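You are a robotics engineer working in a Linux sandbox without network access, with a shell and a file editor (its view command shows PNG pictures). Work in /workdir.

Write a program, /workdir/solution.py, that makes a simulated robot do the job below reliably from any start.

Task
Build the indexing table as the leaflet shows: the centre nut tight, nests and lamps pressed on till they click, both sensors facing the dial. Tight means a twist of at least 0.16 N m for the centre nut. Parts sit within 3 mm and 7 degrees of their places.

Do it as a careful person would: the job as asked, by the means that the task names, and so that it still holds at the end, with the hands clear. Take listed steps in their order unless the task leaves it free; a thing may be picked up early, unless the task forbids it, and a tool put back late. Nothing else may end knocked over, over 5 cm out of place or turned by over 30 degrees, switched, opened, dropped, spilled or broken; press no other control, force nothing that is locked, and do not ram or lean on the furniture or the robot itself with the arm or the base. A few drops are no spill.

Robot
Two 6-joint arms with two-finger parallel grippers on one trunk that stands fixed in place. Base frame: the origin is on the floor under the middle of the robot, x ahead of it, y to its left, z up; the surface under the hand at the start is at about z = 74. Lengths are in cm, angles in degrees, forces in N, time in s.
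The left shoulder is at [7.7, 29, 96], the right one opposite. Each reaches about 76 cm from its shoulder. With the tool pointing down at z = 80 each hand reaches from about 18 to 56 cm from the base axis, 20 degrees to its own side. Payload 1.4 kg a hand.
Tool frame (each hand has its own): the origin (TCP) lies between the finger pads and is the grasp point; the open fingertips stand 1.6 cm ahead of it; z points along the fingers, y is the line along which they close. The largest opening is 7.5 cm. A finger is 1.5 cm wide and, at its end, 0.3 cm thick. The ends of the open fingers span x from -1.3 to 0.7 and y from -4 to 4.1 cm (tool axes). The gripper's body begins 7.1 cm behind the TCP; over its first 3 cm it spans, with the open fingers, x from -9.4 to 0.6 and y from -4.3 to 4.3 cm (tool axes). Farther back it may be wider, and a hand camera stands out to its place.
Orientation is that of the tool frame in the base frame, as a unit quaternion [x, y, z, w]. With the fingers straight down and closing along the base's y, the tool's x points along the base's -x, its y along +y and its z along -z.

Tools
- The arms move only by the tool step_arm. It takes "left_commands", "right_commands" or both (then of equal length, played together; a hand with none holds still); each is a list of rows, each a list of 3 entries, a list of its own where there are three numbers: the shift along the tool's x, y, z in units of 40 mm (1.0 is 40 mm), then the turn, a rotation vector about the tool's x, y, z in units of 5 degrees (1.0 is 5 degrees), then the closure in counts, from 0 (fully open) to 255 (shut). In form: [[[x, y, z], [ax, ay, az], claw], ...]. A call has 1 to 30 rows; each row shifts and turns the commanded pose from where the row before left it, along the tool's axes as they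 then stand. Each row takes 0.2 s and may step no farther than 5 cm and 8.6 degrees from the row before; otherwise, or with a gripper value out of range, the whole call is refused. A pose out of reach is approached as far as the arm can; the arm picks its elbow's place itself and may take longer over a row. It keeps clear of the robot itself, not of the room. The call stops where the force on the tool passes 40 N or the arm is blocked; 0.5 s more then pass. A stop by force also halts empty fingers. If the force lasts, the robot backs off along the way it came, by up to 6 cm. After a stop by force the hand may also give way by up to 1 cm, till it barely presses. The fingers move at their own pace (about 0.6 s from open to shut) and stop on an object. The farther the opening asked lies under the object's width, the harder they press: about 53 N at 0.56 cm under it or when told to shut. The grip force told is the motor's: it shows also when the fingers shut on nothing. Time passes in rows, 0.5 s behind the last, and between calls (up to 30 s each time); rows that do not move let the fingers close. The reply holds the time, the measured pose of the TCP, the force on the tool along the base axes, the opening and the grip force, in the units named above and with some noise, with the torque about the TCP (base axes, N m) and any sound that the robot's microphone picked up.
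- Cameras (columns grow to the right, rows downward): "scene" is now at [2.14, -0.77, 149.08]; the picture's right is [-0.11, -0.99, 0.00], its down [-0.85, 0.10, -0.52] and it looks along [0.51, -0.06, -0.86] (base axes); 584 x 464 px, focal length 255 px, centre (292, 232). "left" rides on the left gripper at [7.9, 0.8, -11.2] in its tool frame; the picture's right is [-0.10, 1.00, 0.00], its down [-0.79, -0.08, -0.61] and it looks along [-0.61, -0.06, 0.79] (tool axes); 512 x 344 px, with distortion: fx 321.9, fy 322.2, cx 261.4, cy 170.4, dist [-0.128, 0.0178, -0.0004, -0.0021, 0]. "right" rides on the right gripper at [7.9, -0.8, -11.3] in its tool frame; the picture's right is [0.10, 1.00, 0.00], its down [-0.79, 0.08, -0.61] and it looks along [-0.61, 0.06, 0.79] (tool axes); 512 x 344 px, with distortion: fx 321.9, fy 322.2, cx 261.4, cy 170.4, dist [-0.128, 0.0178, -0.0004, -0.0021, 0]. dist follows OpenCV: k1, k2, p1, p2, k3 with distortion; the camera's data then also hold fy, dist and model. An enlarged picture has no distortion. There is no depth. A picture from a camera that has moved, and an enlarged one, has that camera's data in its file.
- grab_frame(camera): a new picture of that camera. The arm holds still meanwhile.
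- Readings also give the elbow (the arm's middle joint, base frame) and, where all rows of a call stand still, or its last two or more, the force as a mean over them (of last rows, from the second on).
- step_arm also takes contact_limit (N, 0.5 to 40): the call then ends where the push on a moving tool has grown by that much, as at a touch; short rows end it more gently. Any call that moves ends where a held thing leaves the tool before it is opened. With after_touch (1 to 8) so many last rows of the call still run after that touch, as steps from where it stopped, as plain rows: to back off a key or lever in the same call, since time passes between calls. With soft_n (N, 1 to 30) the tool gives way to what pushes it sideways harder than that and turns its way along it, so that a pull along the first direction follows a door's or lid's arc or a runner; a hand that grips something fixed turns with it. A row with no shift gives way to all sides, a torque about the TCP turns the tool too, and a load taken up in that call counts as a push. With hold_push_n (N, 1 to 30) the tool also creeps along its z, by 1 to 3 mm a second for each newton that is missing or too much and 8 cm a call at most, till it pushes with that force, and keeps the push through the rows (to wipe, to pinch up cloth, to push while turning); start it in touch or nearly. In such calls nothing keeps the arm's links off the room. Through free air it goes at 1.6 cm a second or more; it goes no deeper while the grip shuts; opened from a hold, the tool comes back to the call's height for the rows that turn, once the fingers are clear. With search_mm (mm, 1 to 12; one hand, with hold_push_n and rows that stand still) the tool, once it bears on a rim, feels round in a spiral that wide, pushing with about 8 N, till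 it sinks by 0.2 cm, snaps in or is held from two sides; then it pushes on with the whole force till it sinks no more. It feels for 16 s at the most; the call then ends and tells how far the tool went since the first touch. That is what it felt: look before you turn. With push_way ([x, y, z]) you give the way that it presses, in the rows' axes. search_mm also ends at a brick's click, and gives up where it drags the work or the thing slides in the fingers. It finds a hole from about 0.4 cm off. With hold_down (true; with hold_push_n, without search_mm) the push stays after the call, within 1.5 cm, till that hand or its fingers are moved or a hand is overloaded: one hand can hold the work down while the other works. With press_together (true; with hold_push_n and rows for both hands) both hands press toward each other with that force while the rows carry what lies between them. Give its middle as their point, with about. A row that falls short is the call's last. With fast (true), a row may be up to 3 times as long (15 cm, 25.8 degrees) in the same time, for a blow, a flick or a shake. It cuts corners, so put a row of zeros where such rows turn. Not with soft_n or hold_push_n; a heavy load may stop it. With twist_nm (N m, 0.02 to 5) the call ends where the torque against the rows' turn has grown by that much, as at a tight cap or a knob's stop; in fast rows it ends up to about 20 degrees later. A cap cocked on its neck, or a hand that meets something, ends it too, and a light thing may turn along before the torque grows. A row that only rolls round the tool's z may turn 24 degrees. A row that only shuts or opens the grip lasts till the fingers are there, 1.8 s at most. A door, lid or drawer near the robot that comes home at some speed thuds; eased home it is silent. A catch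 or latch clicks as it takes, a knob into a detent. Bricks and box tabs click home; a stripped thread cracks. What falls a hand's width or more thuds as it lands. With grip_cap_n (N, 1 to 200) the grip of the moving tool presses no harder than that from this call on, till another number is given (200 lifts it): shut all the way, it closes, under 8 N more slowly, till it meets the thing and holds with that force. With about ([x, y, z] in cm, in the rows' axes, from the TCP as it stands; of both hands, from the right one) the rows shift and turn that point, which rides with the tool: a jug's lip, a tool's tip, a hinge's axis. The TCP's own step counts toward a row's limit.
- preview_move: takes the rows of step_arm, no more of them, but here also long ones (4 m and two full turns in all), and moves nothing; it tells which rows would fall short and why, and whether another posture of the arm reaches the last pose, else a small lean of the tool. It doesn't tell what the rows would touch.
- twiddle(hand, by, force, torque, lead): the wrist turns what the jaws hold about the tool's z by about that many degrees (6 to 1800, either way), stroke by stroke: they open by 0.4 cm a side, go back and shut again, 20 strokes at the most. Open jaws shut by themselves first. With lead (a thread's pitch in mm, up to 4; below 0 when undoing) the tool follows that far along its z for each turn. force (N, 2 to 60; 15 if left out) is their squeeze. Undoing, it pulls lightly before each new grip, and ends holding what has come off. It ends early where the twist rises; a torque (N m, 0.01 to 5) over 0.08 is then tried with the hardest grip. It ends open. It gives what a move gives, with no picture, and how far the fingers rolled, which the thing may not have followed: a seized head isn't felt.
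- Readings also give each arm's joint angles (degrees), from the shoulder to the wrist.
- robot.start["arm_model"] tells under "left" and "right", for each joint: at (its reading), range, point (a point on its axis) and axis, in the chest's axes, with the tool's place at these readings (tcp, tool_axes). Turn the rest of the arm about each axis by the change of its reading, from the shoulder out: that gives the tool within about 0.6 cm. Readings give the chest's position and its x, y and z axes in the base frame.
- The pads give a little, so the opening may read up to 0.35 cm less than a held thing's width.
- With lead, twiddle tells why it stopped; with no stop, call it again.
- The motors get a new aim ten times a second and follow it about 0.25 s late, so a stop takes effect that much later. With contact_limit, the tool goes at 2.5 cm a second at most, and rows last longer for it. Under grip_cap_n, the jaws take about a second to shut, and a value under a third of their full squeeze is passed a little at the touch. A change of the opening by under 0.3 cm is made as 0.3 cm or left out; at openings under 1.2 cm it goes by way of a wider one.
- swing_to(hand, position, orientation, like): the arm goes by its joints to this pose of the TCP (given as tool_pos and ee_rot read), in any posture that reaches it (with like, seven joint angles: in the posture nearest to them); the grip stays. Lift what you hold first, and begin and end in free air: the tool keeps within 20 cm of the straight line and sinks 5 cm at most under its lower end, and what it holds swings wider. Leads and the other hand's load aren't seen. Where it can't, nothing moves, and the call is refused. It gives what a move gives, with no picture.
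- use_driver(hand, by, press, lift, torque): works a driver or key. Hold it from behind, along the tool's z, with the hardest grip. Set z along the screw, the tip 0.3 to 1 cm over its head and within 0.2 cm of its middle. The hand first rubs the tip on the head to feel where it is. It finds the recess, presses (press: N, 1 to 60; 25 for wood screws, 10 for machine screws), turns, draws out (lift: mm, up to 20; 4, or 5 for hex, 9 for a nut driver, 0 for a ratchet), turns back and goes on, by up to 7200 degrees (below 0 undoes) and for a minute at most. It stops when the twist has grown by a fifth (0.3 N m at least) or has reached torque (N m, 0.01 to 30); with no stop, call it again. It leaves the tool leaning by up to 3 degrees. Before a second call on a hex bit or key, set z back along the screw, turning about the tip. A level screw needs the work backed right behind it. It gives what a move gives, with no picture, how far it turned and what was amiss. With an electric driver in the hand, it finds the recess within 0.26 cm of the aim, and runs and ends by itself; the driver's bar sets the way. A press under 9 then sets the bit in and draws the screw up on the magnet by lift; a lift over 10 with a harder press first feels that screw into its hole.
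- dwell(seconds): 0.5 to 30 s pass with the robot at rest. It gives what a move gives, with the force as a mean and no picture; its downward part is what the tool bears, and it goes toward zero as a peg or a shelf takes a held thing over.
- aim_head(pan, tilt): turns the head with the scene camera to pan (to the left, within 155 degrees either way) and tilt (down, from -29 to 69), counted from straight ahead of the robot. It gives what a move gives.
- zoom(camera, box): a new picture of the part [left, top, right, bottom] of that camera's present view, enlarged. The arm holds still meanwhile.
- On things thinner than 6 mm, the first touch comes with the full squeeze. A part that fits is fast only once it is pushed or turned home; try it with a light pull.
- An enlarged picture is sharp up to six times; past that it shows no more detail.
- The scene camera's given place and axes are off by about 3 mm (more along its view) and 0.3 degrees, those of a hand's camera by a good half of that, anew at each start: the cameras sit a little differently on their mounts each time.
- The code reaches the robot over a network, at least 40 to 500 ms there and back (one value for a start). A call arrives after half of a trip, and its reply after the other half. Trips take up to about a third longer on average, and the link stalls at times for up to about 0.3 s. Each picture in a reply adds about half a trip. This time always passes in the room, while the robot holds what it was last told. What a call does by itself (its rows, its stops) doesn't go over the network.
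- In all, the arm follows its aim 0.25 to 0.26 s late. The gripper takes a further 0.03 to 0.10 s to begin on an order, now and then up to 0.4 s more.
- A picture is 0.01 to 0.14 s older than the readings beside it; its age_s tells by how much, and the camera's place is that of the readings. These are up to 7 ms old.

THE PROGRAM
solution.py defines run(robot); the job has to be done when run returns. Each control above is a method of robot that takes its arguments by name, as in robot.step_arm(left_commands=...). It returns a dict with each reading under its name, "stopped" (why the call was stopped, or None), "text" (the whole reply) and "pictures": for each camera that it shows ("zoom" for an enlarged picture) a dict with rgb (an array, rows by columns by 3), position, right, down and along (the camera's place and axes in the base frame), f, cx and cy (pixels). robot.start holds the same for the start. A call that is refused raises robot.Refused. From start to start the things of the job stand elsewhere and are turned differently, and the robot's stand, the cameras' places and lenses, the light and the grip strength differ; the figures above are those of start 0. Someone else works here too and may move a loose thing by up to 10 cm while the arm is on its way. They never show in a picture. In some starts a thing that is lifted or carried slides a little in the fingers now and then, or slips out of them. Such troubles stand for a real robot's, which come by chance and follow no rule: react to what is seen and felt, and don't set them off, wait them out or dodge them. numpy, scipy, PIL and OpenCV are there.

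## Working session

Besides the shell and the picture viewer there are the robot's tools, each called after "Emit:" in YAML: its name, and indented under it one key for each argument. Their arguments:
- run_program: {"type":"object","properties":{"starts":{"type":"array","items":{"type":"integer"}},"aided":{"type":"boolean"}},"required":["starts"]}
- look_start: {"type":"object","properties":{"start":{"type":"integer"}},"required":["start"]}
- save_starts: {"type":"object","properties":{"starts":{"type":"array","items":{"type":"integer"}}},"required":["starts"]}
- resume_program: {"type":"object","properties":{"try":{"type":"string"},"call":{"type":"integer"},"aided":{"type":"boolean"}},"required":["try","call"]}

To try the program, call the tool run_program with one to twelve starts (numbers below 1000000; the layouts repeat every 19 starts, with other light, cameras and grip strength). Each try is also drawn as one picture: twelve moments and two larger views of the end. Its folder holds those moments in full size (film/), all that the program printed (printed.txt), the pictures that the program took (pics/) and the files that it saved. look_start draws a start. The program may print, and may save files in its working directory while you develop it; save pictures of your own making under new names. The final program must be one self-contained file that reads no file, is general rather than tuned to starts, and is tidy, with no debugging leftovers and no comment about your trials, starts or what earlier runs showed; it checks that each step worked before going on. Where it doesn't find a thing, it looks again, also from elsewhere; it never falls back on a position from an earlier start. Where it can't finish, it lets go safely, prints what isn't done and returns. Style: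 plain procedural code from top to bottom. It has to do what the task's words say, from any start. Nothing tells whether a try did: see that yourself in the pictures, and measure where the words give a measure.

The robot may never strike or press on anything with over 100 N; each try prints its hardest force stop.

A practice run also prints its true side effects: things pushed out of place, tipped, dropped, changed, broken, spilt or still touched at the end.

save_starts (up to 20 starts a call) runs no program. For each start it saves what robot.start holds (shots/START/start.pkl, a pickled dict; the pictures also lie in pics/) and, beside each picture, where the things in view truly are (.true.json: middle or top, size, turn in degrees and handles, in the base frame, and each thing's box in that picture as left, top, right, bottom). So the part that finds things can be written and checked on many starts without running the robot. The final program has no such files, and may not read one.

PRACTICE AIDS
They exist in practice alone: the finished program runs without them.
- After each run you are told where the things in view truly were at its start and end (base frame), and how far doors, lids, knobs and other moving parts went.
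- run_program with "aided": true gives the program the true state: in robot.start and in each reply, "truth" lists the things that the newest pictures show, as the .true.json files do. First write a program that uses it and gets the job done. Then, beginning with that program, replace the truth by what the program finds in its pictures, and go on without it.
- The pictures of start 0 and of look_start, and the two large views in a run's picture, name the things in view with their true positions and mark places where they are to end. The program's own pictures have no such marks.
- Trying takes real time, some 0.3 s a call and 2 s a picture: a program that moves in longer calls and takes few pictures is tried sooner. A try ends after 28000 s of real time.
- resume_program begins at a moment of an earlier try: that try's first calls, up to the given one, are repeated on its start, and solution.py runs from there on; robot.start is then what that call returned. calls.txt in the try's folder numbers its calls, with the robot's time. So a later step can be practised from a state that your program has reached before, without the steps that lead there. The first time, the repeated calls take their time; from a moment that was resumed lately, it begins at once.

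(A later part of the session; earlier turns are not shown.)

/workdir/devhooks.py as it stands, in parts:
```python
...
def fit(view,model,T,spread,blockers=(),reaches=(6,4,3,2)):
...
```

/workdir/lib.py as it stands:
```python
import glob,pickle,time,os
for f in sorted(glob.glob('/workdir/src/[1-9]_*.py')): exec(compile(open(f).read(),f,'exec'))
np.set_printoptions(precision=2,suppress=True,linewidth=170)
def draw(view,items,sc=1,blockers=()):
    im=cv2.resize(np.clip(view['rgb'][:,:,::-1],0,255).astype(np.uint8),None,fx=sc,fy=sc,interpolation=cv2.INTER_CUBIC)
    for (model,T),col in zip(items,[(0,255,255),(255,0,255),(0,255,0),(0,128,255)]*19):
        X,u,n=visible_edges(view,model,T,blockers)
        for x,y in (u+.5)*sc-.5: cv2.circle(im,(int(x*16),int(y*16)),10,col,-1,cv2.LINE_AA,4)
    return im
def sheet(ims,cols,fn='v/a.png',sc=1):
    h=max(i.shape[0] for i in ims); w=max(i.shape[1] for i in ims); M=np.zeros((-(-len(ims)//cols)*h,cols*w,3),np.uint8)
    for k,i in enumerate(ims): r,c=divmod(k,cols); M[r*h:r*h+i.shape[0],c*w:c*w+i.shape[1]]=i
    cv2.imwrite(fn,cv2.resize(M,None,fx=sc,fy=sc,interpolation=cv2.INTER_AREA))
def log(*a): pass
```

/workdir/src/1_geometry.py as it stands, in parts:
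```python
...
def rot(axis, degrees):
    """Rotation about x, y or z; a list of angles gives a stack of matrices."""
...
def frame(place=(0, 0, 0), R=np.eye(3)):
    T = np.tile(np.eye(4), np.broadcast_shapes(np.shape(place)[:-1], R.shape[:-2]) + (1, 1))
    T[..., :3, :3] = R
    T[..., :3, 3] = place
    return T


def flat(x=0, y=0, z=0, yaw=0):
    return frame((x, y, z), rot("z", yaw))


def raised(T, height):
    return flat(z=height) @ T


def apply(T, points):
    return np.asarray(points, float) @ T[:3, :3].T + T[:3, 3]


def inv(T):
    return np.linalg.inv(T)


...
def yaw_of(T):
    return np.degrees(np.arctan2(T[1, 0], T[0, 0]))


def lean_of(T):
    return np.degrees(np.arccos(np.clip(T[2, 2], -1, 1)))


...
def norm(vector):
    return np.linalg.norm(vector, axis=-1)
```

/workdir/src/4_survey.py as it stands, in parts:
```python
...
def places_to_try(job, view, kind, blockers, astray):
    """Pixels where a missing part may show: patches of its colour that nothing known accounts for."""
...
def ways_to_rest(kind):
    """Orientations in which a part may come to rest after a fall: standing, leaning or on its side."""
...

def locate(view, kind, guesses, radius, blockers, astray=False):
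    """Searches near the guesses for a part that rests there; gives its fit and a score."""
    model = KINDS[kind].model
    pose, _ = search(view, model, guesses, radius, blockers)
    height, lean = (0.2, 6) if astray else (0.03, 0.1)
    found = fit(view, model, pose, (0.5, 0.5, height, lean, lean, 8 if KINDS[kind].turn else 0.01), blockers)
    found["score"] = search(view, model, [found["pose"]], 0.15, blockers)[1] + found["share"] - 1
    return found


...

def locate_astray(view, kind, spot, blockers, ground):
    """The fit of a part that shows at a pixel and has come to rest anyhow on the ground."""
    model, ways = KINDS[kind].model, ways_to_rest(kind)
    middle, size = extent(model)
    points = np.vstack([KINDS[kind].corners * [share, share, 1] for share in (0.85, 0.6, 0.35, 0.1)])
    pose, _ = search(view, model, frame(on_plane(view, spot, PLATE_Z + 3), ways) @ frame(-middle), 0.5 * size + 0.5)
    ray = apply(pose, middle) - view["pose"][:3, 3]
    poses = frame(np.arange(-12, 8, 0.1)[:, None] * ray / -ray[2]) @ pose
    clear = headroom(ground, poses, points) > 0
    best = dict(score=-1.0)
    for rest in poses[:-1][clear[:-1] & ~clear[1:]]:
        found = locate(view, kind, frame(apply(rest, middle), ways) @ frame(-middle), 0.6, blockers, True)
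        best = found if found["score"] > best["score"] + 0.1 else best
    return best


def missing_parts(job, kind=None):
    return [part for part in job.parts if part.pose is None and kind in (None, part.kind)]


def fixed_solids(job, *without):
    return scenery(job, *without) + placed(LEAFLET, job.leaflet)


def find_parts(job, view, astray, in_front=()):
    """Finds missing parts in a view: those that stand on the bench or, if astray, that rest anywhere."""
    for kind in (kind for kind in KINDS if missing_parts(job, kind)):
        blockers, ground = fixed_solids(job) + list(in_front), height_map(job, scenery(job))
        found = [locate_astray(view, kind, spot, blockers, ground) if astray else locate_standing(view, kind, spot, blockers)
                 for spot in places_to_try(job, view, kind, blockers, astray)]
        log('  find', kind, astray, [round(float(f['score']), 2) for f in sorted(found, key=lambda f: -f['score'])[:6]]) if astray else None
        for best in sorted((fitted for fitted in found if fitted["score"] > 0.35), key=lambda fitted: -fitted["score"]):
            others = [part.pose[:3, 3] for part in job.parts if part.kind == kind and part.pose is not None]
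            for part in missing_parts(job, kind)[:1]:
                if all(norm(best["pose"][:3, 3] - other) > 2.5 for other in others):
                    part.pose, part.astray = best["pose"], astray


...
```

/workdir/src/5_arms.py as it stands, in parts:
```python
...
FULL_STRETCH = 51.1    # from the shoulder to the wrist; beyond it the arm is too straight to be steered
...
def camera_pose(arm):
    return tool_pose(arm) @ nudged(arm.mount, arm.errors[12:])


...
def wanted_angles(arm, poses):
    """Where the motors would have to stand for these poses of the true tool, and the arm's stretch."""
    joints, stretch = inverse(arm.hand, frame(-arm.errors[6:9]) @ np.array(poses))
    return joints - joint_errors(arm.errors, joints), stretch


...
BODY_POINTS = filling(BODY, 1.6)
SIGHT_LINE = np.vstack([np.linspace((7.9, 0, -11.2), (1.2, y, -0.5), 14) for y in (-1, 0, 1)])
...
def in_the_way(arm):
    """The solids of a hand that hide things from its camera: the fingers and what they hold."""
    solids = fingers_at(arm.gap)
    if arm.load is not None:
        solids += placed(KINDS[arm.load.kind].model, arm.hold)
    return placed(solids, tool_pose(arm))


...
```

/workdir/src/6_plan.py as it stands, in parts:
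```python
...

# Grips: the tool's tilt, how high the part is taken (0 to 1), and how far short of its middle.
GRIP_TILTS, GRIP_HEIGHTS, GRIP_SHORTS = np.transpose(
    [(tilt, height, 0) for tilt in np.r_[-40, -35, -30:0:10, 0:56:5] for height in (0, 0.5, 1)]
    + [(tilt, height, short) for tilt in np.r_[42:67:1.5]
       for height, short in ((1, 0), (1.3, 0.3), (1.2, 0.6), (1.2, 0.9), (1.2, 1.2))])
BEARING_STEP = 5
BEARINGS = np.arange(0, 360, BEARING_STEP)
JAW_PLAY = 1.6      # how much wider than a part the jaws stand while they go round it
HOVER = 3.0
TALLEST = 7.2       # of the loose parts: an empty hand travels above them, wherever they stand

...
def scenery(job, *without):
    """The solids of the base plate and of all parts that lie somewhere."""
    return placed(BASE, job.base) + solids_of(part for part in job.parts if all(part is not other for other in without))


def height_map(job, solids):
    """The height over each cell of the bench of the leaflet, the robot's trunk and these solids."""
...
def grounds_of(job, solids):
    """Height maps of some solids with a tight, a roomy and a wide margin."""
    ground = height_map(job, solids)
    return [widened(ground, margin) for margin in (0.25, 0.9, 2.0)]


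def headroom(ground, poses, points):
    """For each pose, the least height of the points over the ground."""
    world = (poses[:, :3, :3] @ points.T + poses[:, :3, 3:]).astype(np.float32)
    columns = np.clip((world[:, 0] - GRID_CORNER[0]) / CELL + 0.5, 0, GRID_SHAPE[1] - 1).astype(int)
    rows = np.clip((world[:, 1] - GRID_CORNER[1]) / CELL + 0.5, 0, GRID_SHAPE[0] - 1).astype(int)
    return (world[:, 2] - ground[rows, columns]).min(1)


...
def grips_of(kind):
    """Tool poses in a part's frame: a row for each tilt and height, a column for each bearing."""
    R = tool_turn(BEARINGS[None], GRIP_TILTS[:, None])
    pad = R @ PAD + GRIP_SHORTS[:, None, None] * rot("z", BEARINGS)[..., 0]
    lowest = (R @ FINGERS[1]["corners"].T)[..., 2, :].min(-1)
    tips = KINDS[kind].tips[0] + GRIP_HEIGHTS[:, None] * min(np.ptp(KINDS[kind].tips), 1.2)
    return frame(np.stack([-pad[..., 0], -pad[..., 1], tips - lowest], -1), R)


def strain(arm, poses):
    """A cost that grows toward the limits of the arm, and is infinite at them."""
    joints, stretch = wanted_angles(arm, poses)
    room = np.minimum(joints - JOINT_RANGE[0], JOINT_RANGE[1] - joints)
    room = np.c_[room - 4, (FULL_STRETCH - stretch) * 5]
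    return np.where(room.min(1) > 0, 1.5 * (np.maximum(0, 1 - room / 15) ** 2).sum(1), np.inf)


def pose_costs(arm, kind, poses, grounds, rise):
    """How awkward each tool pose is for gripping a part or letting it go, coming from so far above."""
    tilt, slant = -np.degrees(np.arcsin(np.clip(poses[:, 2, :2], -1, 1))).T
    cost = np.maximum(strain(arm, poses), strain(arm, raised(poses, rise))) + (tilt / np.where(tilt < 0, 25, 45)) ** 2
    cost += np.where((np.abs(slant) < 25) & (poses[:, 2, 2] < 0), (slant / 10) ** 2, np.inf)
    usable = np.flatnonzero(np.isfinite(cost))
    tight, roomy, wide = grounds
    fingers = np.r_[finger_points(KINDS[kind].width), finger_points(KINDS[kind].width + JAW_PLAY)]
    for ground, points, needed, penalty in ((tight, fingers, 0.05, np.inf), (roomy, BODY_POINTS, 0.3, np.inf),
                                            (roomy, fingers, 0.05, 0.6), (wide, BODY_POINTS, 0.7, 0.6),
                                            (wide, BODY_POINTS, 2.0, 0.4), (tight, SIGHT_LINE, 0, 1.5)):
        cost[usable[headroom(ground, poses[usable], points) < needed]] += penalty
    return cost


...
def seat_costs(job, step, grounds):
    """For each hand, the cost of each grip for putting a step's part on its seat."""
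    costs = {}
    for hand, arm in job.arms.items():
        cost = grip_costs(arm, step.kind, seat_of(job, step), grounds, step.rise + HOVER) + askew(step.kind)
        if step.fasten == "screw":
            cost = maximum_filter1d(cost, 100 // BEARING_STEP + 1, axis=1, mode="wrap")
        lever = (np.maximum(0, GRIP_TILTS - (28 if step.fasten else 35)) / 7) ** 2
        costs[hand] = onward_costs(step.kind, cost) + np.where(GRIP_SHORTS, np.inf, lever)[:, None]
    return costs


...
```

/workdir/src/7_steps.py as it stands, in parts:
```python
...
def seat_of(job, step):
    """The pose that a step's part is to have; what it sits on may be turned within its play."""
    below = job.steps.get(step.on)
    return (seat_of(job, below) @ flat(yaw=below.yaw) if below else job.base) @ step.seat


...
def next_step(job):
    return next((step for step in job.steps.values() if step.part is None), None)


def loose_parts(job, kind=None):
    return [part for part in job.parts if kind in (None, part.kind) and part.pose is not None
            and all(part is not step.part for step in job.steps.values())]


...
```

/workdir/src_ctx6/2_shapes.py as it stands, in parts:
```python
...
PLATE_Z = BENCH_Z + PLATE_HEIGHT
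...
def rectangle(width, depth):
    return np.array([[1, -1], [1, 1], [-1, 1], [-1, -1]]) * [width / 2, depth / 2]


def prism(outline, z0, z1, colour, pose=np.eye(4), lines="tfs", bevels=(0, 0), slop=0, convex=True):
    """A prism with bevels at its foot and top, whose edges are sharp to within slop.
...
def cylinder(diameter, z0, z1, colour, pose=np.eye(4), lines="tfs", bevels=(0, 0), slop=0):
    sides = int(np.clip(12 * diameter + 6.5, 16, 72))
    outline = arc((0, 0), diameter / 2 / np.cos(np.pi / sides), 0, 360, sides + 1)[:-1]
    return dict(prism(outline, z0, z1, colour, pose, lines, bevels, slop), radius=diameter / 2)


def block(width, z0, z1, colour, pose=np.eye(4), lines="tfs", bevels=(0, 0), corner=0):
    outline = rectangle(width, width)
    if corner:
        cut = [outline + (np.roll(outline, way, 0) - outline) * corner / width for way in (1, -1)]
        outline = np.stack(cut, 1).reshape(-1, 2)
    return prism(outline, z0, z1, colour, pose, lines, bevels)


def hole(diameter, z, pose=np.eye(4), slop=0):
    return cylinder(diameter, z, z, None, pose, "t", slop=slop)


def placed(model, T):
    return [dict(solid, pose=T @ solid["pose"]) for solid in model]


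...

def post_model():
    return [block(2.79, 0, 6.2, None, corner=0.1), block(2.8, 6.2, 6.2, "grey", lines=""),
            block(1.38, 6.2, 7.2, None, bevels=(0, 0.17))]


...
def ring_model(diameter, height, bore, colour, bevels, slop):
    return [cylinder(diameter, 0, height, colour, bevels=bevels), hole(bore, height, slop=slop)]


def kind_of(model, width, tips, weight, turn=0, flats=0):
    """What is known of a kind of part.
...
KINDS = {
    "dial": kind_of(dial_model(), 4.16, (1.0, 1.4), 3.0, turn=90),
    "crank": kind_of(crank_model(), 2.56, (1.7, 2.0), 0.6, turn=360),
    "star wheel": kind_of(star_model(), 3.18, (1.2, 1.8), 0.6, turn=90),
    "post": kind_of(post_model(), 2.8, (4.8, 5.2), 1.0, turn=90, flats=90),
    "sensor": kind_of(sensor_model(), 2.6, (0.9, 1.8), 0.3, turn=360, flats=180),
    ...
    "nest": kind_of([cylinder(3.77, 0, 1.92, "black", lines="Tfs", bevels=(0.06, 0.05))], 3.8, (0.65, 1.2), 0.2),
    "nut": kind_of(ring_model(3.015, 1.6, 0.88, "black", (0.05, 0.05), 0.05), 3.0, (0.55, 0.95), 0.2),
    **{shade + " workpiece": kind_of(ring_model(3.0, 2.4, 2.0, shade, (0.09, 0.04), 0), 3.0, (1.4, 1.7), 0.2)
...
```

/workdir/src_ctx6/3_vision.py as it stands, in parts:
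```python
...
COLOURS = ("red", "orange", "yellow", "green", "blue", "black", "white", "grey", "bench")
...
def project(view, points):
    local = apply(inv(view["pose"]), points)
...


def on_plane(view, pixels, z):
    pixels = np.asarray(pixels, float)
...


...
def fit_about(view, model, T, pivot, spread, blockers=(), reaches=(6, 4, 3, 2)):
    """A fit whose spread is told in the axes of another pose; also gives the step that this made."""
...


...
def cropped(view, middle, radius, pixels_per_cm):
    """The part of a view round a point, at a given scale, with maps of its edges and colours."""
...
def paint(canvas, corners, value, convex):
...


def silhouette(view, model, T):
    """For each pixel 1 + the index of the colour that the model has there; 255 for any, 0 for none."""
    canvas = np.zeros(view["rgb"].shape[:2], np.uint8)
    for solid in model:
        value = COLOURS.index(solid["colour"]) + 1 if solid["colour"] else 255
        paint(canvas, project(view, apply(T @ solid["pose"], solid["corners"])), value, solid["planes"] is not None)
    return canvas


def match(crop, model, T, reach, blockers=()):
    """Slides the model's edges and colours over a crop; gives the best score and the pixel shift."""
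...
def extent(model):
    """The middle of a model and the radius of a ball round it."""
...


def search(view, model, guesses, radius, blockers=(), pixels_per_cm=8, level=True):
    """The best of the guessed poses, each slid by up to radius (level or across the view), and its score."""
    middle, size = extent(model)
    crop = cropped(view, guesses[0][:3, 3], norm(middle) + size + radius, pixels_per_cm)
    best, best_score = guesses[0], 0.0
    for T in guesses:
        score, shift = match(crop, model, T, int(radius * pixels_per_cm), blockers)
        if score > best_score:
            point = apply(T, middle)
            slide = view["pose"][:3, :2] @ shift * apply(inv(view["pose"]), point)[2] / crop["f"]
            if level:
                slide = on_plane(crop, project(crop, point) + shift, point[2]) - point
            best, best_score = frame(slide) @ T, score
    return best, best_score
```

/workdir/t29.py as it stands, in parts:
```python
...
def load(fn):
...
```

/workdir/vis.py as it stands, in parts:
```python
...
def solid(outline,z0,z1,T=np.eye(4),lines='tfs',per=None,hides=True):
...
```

View /workdir/v/a.png

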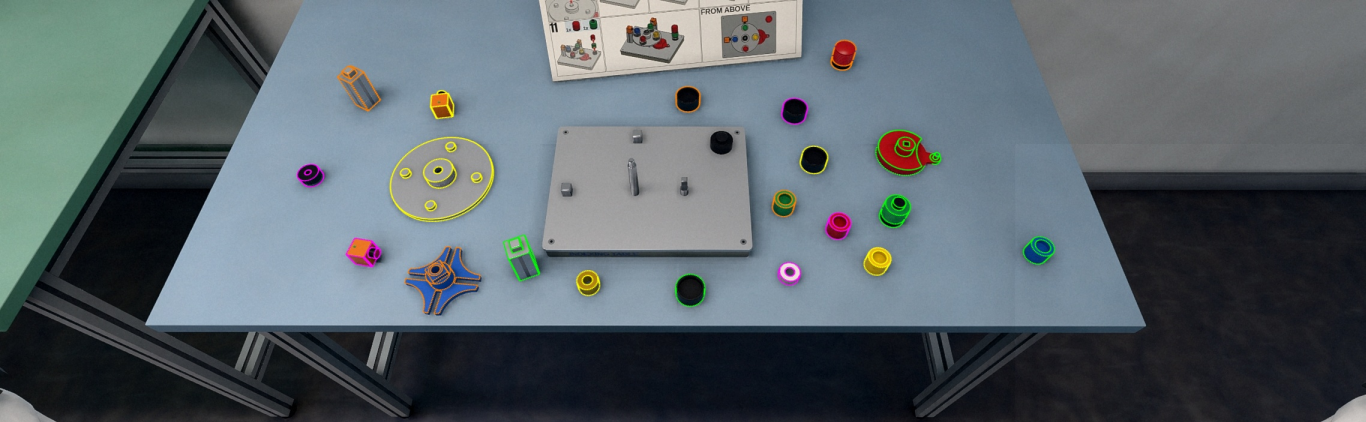

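```bash
cd /workdir && cp -r src src_ctx7
cat t29.py; cat t25.py | head -50
```

```text
from lib import *
import re,random
def load(fn):
    d=pickle.load(open(fn,'rb')); d['view']=dict(d['view'],rgb=cv2.imdecode(d['rgb'],1).astype(np.float32)); return d
if __name__=='__main__':
  fs=[]
  for d in glob.glob('runs/032_start*'):
    L=[l for l in open(d+'/log.txt')]
    ids=[int(L[i-1].split()[3]) for i,l in enumerate(L) if 'look nut' in l and 'fit' in L[i-1]]
    fs+=[f'{d}/f/{i:03d}.pkl' for i in ids[1:3]+ids[4::6][:3]]
  D=[load(f) for f in fs]; print(len(D))
  def mk(dia,z0,z1,dc=1.75,slop=.04): return [cylinder(dc,0,z0,'black',lines='fs'),cylinder(dia,z0,z1,'black',slop=slop),hole(.88,z1,slop=.05)]
  for dia in (2.96,3.0):
    for z0 in (.4,.45,.5,.55):
        R=[fit(d['view'],mk(dia,z0,1.6),d['pose'],(.3,.3,.3,.3,.3,.01),d['blockers'],(8,5,3,2)) for d in D]
        along=[(r['pose'][:3,3]-d['pose'][:3,3])@(d['pose'][:3,3]-d['view']['pose'][:3,3])/norm(d['pose'][:3,3]-d['view']['pose'][:3,3]) for r,d in zip(R,D)]
        z=[r['pose'][2,3]-BENCH_Z for r in R if r['pose'][2,3]<76]
        print(dia,z0,'share %.3f min %.2f'%(np.mean([r['share'] for r in R]),min(r['share'] for r in R)),'along %.2f'%np.median(along),'z on bench %.2f'%np.median(z))
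exec(open('lib.py').read())
import sys
if not os.path.exists('v/seated.pkl'):
    L=[]
    for fn in sorted(glob.glob('runs/03[01]_start*/f/*.pkl')):
        d=pickle.load(open(fn,'rb'))
        if tuple(d['spread'][:3])==(0.1,0.1,0.3): L.append((fn,d))
    pickle.dump(L,open('v/seated.pkl','wb'))
L=pickle.load(open('v/seated.pkl','rb')); R={}
for fn,d in L:
    k=d['name']
    if k=='model':
        k=next(n for n,v in KINDS.items() if len(v.model)==len(d['model']) and v.model[0]['colour']==d['model'][0]['colour'] and abs(v.model[0]['z'][1]-d['model'][0]['z'][1])<.05)
    if len(sys.argv)>1 and sys.argv[1] not in k: continue
    view=dict(d['view'],rgb=cv2.imdecode(d['rgb'],1).astype(np.float32)); K=KINDS[k]; view['centre']=view['centre']-.5; d['T']=frame(view['pose'][:3,:2]@np.array([.5,.5])*17/322)@d['T']
    f=fit(view,K.model,d['pose'],(.6,.6,.5,.3,.3,5 if K.turn else .01),d['blockers'],(6,4,3,3))
    mid=extent(K.model)[0]; p=apply(d['T'],mid); ray=p-view['pose'][:3,3]; dist=norm(ray); ray/=dist
    side=np.cross(ray,(0,0,1)); side/=norm(side); up=np.cross(side,ray)
    e=apply(f['pose'],mid)-p
    if f['share']>.55: R.setdefault(k.split()[-1] if 'work' in k else k,[]).append((100*e@ray/dist,e@up,e@side,f['share'],dist,np.degrees(np.arccos(-ray[2]))))
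for k,v in R.items():
    v=np.array(v); print('%-11s n %2d depth%% %5.2f +- %.2f  up %5.2f +- %.2f side %5.2f +- %.2f share %.2f dist %.1f'%(k,len(v),np.median(v[:,0]),v[:,0].std(),np.median(v[:,1]),v[:,1].std(),np.median(v[:,2]),v[:,2].std(),v[:,3].mean(),v[:,4].mean()),'slope/30deg',np.polyfit(v[:,5],v[:,:2],1)[0]*30)
```

```bash
cd /workdir && cat > t30.py <<'E'
# size bias from SEATED pictures: t30.py <run> [kind]
from lib import *
from t29 import load
import sys
def seated(run,kind):
    out=[]
    for d in sorted(glob.glob(f'runs/{run}_start*')):
        L=open(d+'/log.txt').readlines()
        out+=[(l.split('SEATED ')[1].split(' [')[0],f'{d}/f/{int(L[i-1].split()[3]):03d}.pkl') for i,l in enumerate(L) if 'SEATED' in l and kind in l and 'fit' in L[i-1]]
    return out
def bias(D,model,turn=0):
    R=[]
    for d in D:
        view=d['view']; f=fit(view,model,d['pose'],(.6,.6,.5,.3,.3,5 if turn else .01),d['blockers'],(8,6,4,3,3))
        mid=extent(model)[0]; p=apply(d['T'],mid); ray=p-view['pose'][:3,3]; dist=norm(ray); ray/=dist
        side=np.cross(ray,(0,0,1)); side/=norm(side); up=np.cross(side,ray); e=apply(f['pose'],mid)-p
        R.append((e@ray,e@up,e@side,e[2],f['share']))
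    R=np.array(R); return 'n %d depth %.2f+-%.2f up %.2f side %.2f z %.2f share %.2f min %.2f'%(len(R),np.median(R[:,0]),R[:,0].std(),*np.median(R[:,1:],0),R[:,4].min())
if __name__=='__main__':
    D=[load(f) for n,f in seated('032','nut')]
    def mk(dia,z0,z1,dc=1.75,slop=.04): return [cylinder(dc,0,z0,'black',lines='fs'),cylinder(dia,z0,z1,'black',slop=slop),hole(.88,z1,slop=.05)]
    print('old',bias(D,KINDS['nut'].model))
    for dia in (2.92,2.96,3.0,3.04):
        for z0 in (.45,.5): print(dia,z0,bias(D,mk(dia,z0,1.6)))
    for k,n in (('nest','nest'),('blue workpiece','blue work'),('post','post'),('sensor','sensor'),('green lamp','green lamp'),('red lamp','red lamp'),('tall bush','tall'),('short bush','short'),('crank','crank'),('star wheel','star'),('dial','SEATED dial')):
        print(k,bias([load(f) for _,f in seated('032',n)],KINDS[k].model,KINDS[k].turn))
E
python3 t30.py
```

```text
old n 11 depth 0.00+-0.05 up -0.00 side -0.01 z -0.00 share 0.78 min 0.65
2.92 0.45 n 11 depth -0.12+-0.05 up -0.01 side -0.02 z 0.07 share 0.90 min 0.87
2.92 0.5 n 11 depth -0.22+-0.05 up -0.02 side -0.01 z 0.14 share 0.90 min 0.86
2.96 0.45 n 11 depth 0.03+-0.05 up -0.01 side -0.01 z -0.02 share 0.90 min 0.86
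2.96 0.5 n 11 depth -0.06+-0.04 up -0.02 side -0.01 z 0.05 share 0.90 min 0.85
3.0 0.45 n 11 depth 0.15+-0.05 up -0.01 side -0.01 z -0.11 share 0.89 min 0.86
3.0 0.5 n 11 depth 0.09+-0.05 up -0.02 side -0.01 z -0.08 share 0.90 min 0.85
3.04 0.45 n 11 depth 0.31+-0.05 up -0.01 side -0.01 z -0.22 share 0.90 min 0.87
3.04 0.5 n 11 depth 0.25+-0.05 up -0.02 side -0.01 z -0.19 share 0.90 min 0.86
nest n 42 depth 0.02+-0.04 up -0.00 side 0.01 z -0.02 share 1.00 min 0.96
blue workpiece n 9 depth 0.07+-0.07 up 0.00 side 0.01 z -0.04 share 0.99 min 0.96
post n 14 depth 0.02+-0.04 up -0.05 side -0.01 z -0.04 share 0.91 min 0.75
sensor n 12 depth 0.06+-0.06 up -0.01 side -0.00 z -0.05 share 0.82 min 0.79
green lamp n 6 depth -0.06+-0.02 up -0.04 side -0.01 z 0.02 share 0.89 min 0.83
red lamp n 6 depth -0.02+-0.03 up 0.02 side -0.00 z 0.01 share 1.00 min 0.99
tall bush n 12 depth 0.07+-0.04 up -0.01 side 0.01 z -0.06 share 1.00 min 0.96
short bush n 12 depth -0.03+-0.06 up -0.02 side 0.00 z 0.02 share 0.98 min 0.93
crank n 12 depth -0.02+-0.03 up -0.02 side 0.00 z 0.01 share 0.84 min 0.80
star wheel n 12 depth 0.00+-0.03 up -0.00 side -0.00 z -0.00 share 0.87 min 0.79
dial n 12 depth -0.02+-0.01 up -0.01 side -0.00 z 0.00 share 0.86 min 0.81
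```

```bash
cd /workdir && python3 - <<'E'
import re
def sub(fn,a,b):
    s=open(fn).read(); assert s.count(a)==1,(fn,a,s.count(a)); open(fn,'w').write(s.replace(a,b))
# nut, post facets
sub('src/2_shapes.py','''    "nut": kind_of(ring_model(3.015, 1.6, 0.88, "black", (0.05, 0.05), 0.05), 3.0, (0.55, 0.95), 0.2),''',
 '''    "nut": kind_of(nut_model(), 3.0, (0.55, 0.95), 0.2),''')
sub('src/2_shapes.py','''def post_model():
    return [block(2.79, 0, 6.2, None, corner=0.1), block(2.8, 6.2, 6.2, "grey", lines=""),
            block(1.38, 6.2, 7.2, None, bevels=(0, 0.17))]
''','''def nut_model():
    return [cylinder(1.75, 0, 0.47, "black", lines="fs"), cylinder(2.965, 0.47, 1.6, "black", slop=0.04),
            hole(0.88, 1.6, slop=0.05)]


def post_model():
    """Its faces are mirrors, which look grey only where they face up."""
    faces = [(2.8, flat(z=6.2))] + [(6.2, flat(yaw=turn) @ frame((1.4, 0, 3.1), rot("y", 90))) for turn in range(0, 360, 90)]
    mirrors = [dict(prism(rectangle(length, 2.8), 0, 0, "grey", pose, ""), mirror=True) for length, pose in faces]
    return [block(2.79, 0, 6.2, None, corner=0.1), block(1.38, 6.2, 7.2, None, bevels=(0, 0.17)), *mirrors]
''')
sub('src/3_vision.py','''    for solid in model:
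        value = COLOURS.index(solid["colour"]) + 1 if solid["colour"] else 255
        paint(canvas, project(view, apply(T @ solid["pose"], solid["corners"])), value, solid["planes"] is not None)
    return canvas
''','''    for solid in placed(model, T):
        value = COLOURS.index(solid["colour"]) + 1 if solid["colour"] else 255
        if "mirror" not in solid or solid["pose"][2, 2] > 0.6:
            paint(canvas, project(view, apply(solid["pose"], solid["corners"])), value, solid["planes"] is not None)
    return canvas
''')
sub('src/3_vision.py','''def search(view, model, guesses, radius, blockers=(), pixels_per_cm=8, level=True):
    """The best of the guessed poses, each slid by up to radius (level or across the view), and its score."""
    middle, size = extent(model)
    crop = cropped(view, guesses[0][:3, 3], norm(middle) + size + radius, pixels_per_cm)
    best, best_score = guesses[0], 0.0
    for T in guesses:
        score, shift = match(crop, model, T, int(radius * pixels_per_cm), blockers)
        if score > best_score:
            point = apply(T, middle)
            slide = view["pose"][:3, :2] @ shift * apply(inv(view["pose"]), point)[2] / crop["f"]
            if level:
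                slide = on_plane(crop, project(crop, point) + shift, point[2]) - point
            best, best_score = frame(slide) @ T, score
    return best, best_score
''','''def ranked(view, model, guesses, radius, blockers=(), pixels_per_cm=8, level=True):
    """The guessed poses, each slid by up to radius (level or across the view), with their scores; the best first."""
    middle, size = extent(model)
    crop = cropped(view, guesses[0][:3, 3], norm(middle) + size + radius, pixels_per_cm)
    results = []
    for T in guesses:
        score, shift = match(crop, model, T, int(radius * pixels_per_cm), blockers)
        point = apply(T, middle)
        slide = view["pose"][:3, :2] @ shift * apply(inv(view["pose"]), point)[2] / crop["f"]
        if level:
            slide = on_plane(crop, project(crop, point) + shift, point[2]) - point
        results.append((frame(slide) @ T, score))
    return sorted(results, key=lambda result: -result[1])


def search(*arguments, **options):
    return ranked(*arguments, **options)[0]
''')
sub('src/4_survey.py','''    model = KINDS[kind].model
    pose, _ = search(view, model, guesses, radius, blockers)
    height, lean = (0.2, 6) if astray else (0.03, 0.1)
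    found = fit(view, model, pose, (0.5, 0.5, height, lean, lean, 8 if KINDS[kind].turn else 0.01), blockers)
''','''    model = KINDS[kind].model
    pose, _ = search(view, model, guesses, radius, blockers)
    if astray:
        found = fit_about(view, model, pose, middle_of(kind, pose), (0.5, 0.5, 0.2, 5, 5, 8), blockers, (8, 6, 4, 3, 2))
    else:
        found = fit(view, model, pose, (0.5, 0.5, 0.03, 0.1, 0.1, 8 if KINDS[kind].turn else 0.01), blockers)
''')
sub('src/4_survey.py','''def locate(view, kind, guesses''','''def middle_of(kind, pose):
    """Upright axes at the middle of a part."""
    return frame(apply(pose, extent(KINDS[kind].model)[0]))


def locate(view, kind, guesses''')
s=open('src/4_survey.py').read()
a=s.index('def locate_astray'); b=s.index('def missing_parts')
s=s[:a]+'''def locate_astray(view, kind, spot, blockers, ground):
    """The fit of a part that shows at a pixel and has come to rest anyhow on the ground."""
    model = KINDS[kind].model
    middle, size = extent(model)
    points = np.vstack([KINDS[kind].corners * [share, share, 1] for share in (1, 0.65, 0.35, 0.1)])
    guesses = frame(on_plane(view, spot, PLATE_Z + 1), ways_to_rest(kind)) @ frame(-middle)
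    found = [dict(score=-1.0)]
    for pose, _ in ranked(view, model, guesses, 0.5 * size + 0.7, pixels_per_cm=5)[:8]:
        ray = apply(pose, middle) - view["pose"][:3, 3]
        poses = frame(np.arange(-14, 6, 0.1)[:, None] * ray / -ray[2]) @ pose
        clear = headroom(ground, poses, points) > 0
        found += [locate(view, kind, [rest], 0.5, blockers, True) for rest in poses[:-1][clear[:-1] & ~clear[1:]]]
    return max(found, key=lambda fitted: fitted["score"])


'''+s[b:]
s=s.replace('''blockers, ground = fixed_solids(job) + list(in_front), height_map(job, scenery(job))''','''blockers, ground = fixed_solids(job) + list(in_front), cv2.erode(height_map(job, scenery(job)), np.ones((5, 5)))''')
open('src/4_survey.py','w').write(s)
E
cat > t31.py <<'E'
# stray search on saved surveys: t31.py file.pkl:kind ...
from lib import *
import lib,sys
def load_survey(fn):
    d=pickle.load(open(fn,'rb')); view=dict(d['view'],rgb=cv2.imread(fn[:-3]+'png')[:,:,::-1].astype(np.float32).copy())
    return SimpleNamespace(**d['job']),view
if __name__=='__main__':
    ims=[]
    for a in sys.argv[1:]:
        fn,kind=a.split(':'); job,view=load_survey(fn)
        for p in job.parts:
            if p.kind==kind and p.astray: p.pose=None
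        t0=time.time(); front=[]
        if view['rgb'].shape[1]==512:
            arm=min(job.arms.values(),key=lambda a:norm(camera_pose(a)[:3,3]-view['pose'][:3,3])); front=in_the_way(arm)
        blockers,ground=fixed_solids(job)+front,cv2.erode(height_map(job,scenery(job)),np.ones((5,5)))
        F=sorted([locate_astray(view,kind,s,blockers,ground) for s in places_to_try(job,view,kind,blockers,True)],key=lambda f:-f['score'])
        print(a,'%.0fs'%(time.time()-t0),len(F),[(round(f['score'],2),f.get('count'),f['pose'][:3,3].round(1).tolist(),round(lean_of(f['pose']))) for f in F[:4] if 'pose' in f])
        im=draw(view,[(KINDS[kind].model,f['pose']) for f in F[:1]],blockers=blockers)
        if im.shape[1]>512:
            u=project(view,F[0]['pose'][:3,3]).astype(int); im=cv2.resize(im[max(0,u[1]-86):u[1]+86,max(0,u[0]-128):u[0]+128],None,fx=2,fy=2,interpolation=cv2.INTER_CUBIC)
        ims.append(im)
    sheet(ims,3,sc=.8)
E
python3 t31.py runs/032_start19/survey772.pkl:post runs/032_start19/survey817.pkl:post runs/032_start25/survey761.pkl:post runs/032_start25/survey782.pkl:post runs/032_start19/survey774.pkl:post runs/032_start25/survey763.pkl:post
```

```text
runs/032_start19/survey772.pkl:post 23s 32 [(np.float64(0.84), 170, [45.1, 20.9, 75.4], 90), (np.float64(0.84), 169, [45.1, 20.9, 75.4], 90), (np.float64(0.31), 194, [58.0, 12.6, 77.4], 2), (np.float64(0.24), 170, [40.9, 15.0, 74.5], 12)]
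runs/032_start19/survey817.pkl:post 22s 32 [(np.float64(0.85), 169, [45.1, 20.9, 75.4], 90), (np.float64(0.85), 169, [45.1, 20.9, 75.4], 90), (np.float64(0.25), 171, [40.9, 15.1, 74.5], 11), (np.float64(0.14), 191, [37.5, 9.0, 77.1], 33)]
runs/032_start25/survey761.pkl:post 24s 32 [(np.float64(0.67), 192, [47.0, 11.8, 75.5], 90), (np.float64(0.67), 192, [47.0, 11.8, 75.5], 90), (np.float64(0.2), 171, [38.3, -23.1, 77.0], 30), (np.float64(0.17), 160, [37.3, -2.8, 78.0], 88)]
runs/032_start25/survey782.pkl:post 24s 32 [(np.float64(0.68), 192, [47.0, 11.8, 75.5], 90), (np.float64(0.68), 192, [47.0, 11.8, 75.5], 90), (np.float64(0.26), 176, [37.3, -2.8, 78.0], 88), (np.float64(0.12), 194, [37.5, 2.1, 77.5], 29)]
runs/032_start19/survey774.pkl:post 27s 32 [(np.float64(0.58), 118, [44.7, 15.0, 74.5], 14), (np.float64(0.51), 85, [65.4, 15.6, 80.9], 92), (np.float64(0.41), 18, [50.5, 3.5, 83.7], 90), (np.float64(0.39), 162, [49.6, 12.9, 78.1], 90)]
runs/032_start25/survey763.pkl:post 37s 45 [(np.float64(0.47), 21, [58.0, -2.9, 82.3], 90), (np.float64(0.39), 156, [38.4, 2.2, 76.9], 28), (np.float64(0.28), 128, [38.5, -3.3, 77.7], 28), (np.float64(0.24), 144, [26.0, -5.3, 75.0], 35)]
```

View /workdir/v/a.png

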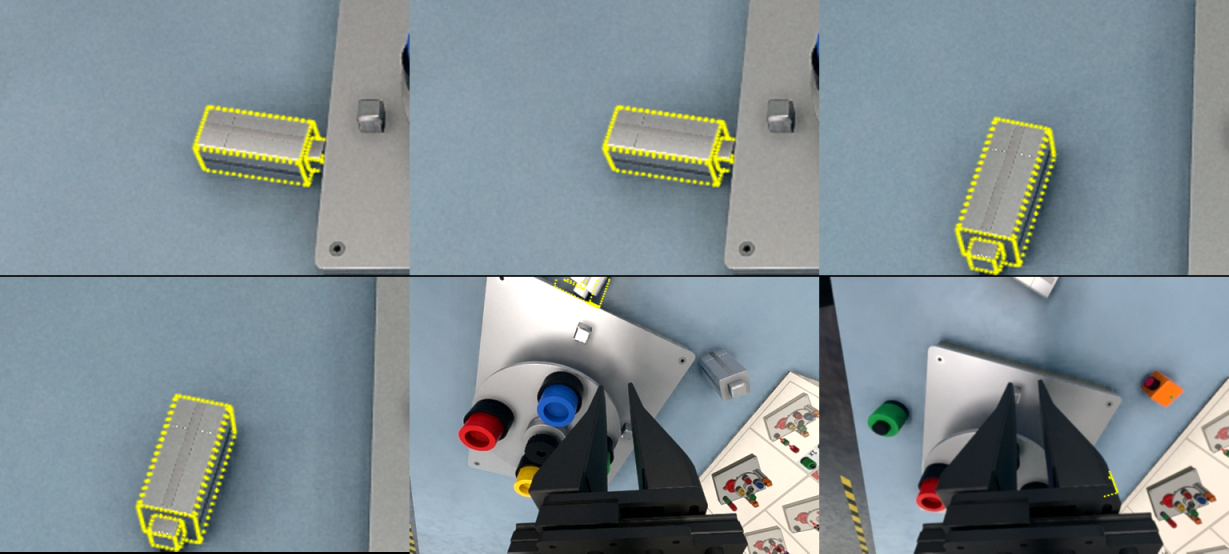

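```bash
cd /workdir && cat > ed.py <<'E'
def sub(fn,a,b):
    fn='/workdir/src/'+fn; s=open(fn).read(); assert s.count(a)==1,(fn,a,s.count(a)); open(fn,'w').write(s.replace(a,b))
def between(fn,a,b,new):
    fn='/workdir/src/'+fn; s=open(fn).read(); i=s.index(a); j=s.index(b,i) if b else len(s); open(fn,'w').write(s[:i]+new+s[j:])
E
cat > t32.py <<'E'
from lib import *
import sys
def load_ck(fn):
    d,n=pickle.load(open(fn,'rb')); job=SimpleNamespace(**d)
    for p in job.parts: p.__dict__.setdefault('moves',0)
    return job
if __name__=='__main__':
    job=load_ck('runs/032_start2/ck_far_post.pkl'); st=next_step(job); print(st.name,seat_of(job,st)[:3,3],yaw_of(job.base))
    part=loose_parts(job,'post')[0]; G=grounds_of(job,scenery(job,part)); g=grips_of('post')
    for h,arm in job.arms.items():
        for r in range(len(GRIP_TILTS)):
            if GRIP_SHORTS[r] or not 20<=GRIP_TILTS[r]<=50: continue
            for col in (18,36,54):
                P=(seat_of(job,st)@g[r,col])[None]
                s0,s1=wanted_angles(arm,P)[1][0],wanted_angles(arm,raised(P,4.5))[1][0]
                if s0<51.5: print(h,GRIP_TILTS[r],GRIP_HEIGHTS[r],BEARINGS[col],'stretch %.1f %.1f'%(s0,s1),'body',[round(float(headroom(x,P,BODY_POINTS)[0]),2) for x in G],wanted_angles(arm,P)[0][0].round(0))
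E
python3 t32.py | awk '$3=="1.0" || $3=="0.0"' | head -50
```

```text
left 45.0 0.0 180 stretch 49.9 50.8 body [-0.79, -0.79, -0.79] [-36.  66.  43.  31. -24. -30.]
left 45.0 1.0 180 stretch 50.0 50.9 body [-0.39, -0.39, -0.39] [-36.  66.  43.  32. -24. -30.]
left 50.0 0.0 180 stretch 48.2 49.0 body [-2.07, -2.07, -2.07] [-37.  62.  56.  19. -27. -28.]
left 50.0 1.0 180 stretch 48.3 49.1 body [-1.67, -1.67, -1.67] [-37.  61.  55.  20. -27. -28.]
left 42.0 1.0 180 stretch 51.1 52.0 body [0.37, 0.37, 0.37] [-35.  71.  31.  41. -23. -30.]
left 43.5 1.0 180 stretch 50.5 51.5 body [-0.0, -0.0, -0.0] [-36.  68.  37.  36. -24. -30.]
left 45.0 1.0 180 stretch 50.0 50.9 body [-0.39, -0.39, -0.39] [-36.  66.  43.  32. -24. -30.]
left 46.5 1.0 180 stretch 49.5 50.4 body [-0.77, -0.77, -0.77] [-36.  64.  47.  28. -25. -29.]
left 48.0 1.0 180 stretch 49.0 49.8 body [-1.15, -1.15, -1.15] [-36.  63.  51.  24. -26. -29.]
left 49.5 1.0 180 stretch 48.4 49.3 body [-1.54, -1.54, -1.54] [-37.  62.  54.  21. -27. -28.]
right 35.0 0.0 180 stretch 50.7 51.8 body [1.71, 1.71, 1.71] [30. 68. 35. 46. 17. 22.]
right 35.0 1.0 180 stretch 50.8 51.9 body [2.11, 2.11, 2.11] [30. 68. 34. 47. 17. 22.]
right 40.0 0.0 180 stretch 48.8 49.8 body [0.48, 0.48, 0.48] [30. 61. 51. 32. 20. 21.]
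right 40.0 1.0 180 stretch 48.9 49.9 body [0.88, 0.88, 0.88] [30. 61. 51. 33. 20. 21.]
right 45.0 0.0 180 stretch 47.0 47.9 body [-0.79, -0.79, -0.79] [31. 57. 62. 21. 22. 20.]
right 45.0 1.0 180 stretch 47.0 48.0 body [-0.39, -0.39, -0.39] [31. 56. 62. 21. 22. 20.]
right 50.0 0.0 180 stretch 45.2 46.1 body [-2.07, -2.07, -2.07] [32. 54. 71. 10. 25. 19.]
right 50.0 1.0 180 stretch 45.3 46.2 body [-1.67, -1.67, -1.67] [32. 53. 71. 11. 25. 19.]
right 42.0 1.0 180 stretch 48.2 49.2 body [0.37, 0.37, 0.37] [31. 59. 56. 28. 21. 21.]
right 43.5 1.0 180 stretch 47.6 48.6 body [-0.0, -0.0, -0.0] [31. 58. 59. 25. 21. 20.]
right 45.0 1.0 180 stretch 47.0 48.0 body [-0.39, -0.39, -0.39] [31. 56. 62. 21. 22. 20.]
right 46.5 1.0 180 stretch 46.5 47.5 body [-0.77, -0.77, -0.77] [31. 55. 65. 18. 23. 20.]
right 48.0 1.0 180 stretch 46.0 46.9 body [-1.15, -1.15, -1.15] [32. 54. 68. 15. 24. 19.]
right 49.5 1.0 180 stretch 45.4 46.3 body [-1.54, -1.54, -1.54] [32. 54. 70. 12. 24. 19.]
```

```bash
cd /workdir && python3 - <<'E'
from ed import *
between('6_plan.py','# Grips: the tool','BEARING_STEP = 5','''# Grips: the tool's tilt, how high the part is taken (0 to 1), and how far short of its middle.
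GRIP_TILTS, GRIP_HEIGHTS, GRIP_SHORTS = np.transpose(
    [(tilt, height, 0) for tilt in np.r_[-40, -35, -30:0:10, 0:30:5, 30:45:2.5, 45:56:5] for height in (0, 0.5, 1)]
    + [(tilt, height, short) for tilt in np.r_[42:67:1.5] for height, short in ((1, 0), (1.3, 0.3), (1.2, 0.6), (1.2, 0.9))]
    + [(way * tilt, 0, 0) for tilt in range(70, 111, 10) for way in (1, -1)])
FROM_THE_SIDE = np.abs(GRIP_TILTS) >= 70    # grips on the middle of a part that has fallen over
''')
sub('6_plan.py','''TALLEST = 7.2 ''','''AWKWARD = 15        # the cost from which on a plan is a last resort
TALLEST = 7.2 ''')
sub('6_plan.py','''    return frame(np.stack([-pad[..., 0], -pad[..., 1], tips - lowest], -1), R)
''','''    heights = np.where(FROM_THE_SIDE[:, None], KINDS[kind].height / 2 - pad[..., 2], tips - lowest)
    return frame(np.stack([-pad[..., 0], -pad[..., 1], heights], -1), R)
''')
sub('6_plan.py','''    room = np.c_[room - 4, (FULL_STRETCH - stretch) * 5]
    return np.where(room.min(1) > 0, 1.5 * (np.maximum(0, 1 - room / 15) ** 2).sum(1), np.inf)
''','''    room = np.c_[room - 4, (FULL_STRETCH - stretch) * 5]
    cost = 1.5 * (np.maximum(0, 1 - room / 15) ** 2).sum(1)
    return cost + np.select([room.min(1) < -1.5, room.min(1) < 0], [np.inf, AWKWARD])
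''')
sub('6_plan.py','''    for ground, points, needed, penalty in ((tight, fingers, 0.05, np.inf), (roomy, BODY_POINTS, 0.3, np.inf),
                                            (roomy, fingers, 0.05, 0.6), (wide, BODY_POINTS, 0.7, 0.6),
                                            (wide, BODY_POINTS, 2.0, 0.4), (tight, SIGHT_LINE, 0, 1.5)):
        cost[usable[headroom(ground, poses[usable], points) < needed]] += penalty
    return cost
''','''    for ground, points, needed, penalty in ((tight, fingers, -0.1, np.inf), (tight, BODY_POINTS, 0, np.inf),
                                            (tight, fingers, 0.05, AWKWARD), (roomy, BODY_POINTS, 0.3, AWKWARD),
                                            (roomy, fingers, 0.05, 0.6), (wide, BODY_POINTS, 0.7, 0.6),
                                            (wide, BODY_POINTS, 2.0, 0.4), (tight, SIGHT_LINE, 0, 1.5)):
        cost[usable[headroom(ground, poses[usable], points) < needed]] += penalty
        usable = usable[np.isfinite(cost[usable])]
    return cost
''')
sub('6_plan.py','np.where(GRIP_SHORTS, np.inf, lever)[:, None]','np.where((GRIP_SHORTS > 0) | FROM_THE_SIDE, np.inf, lever)[:, None]')
E
sed -n '/^def plan_carry/,/^def turn_costs/p' src/6_plan.py >/dev/null
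```

```text
(no output)
```

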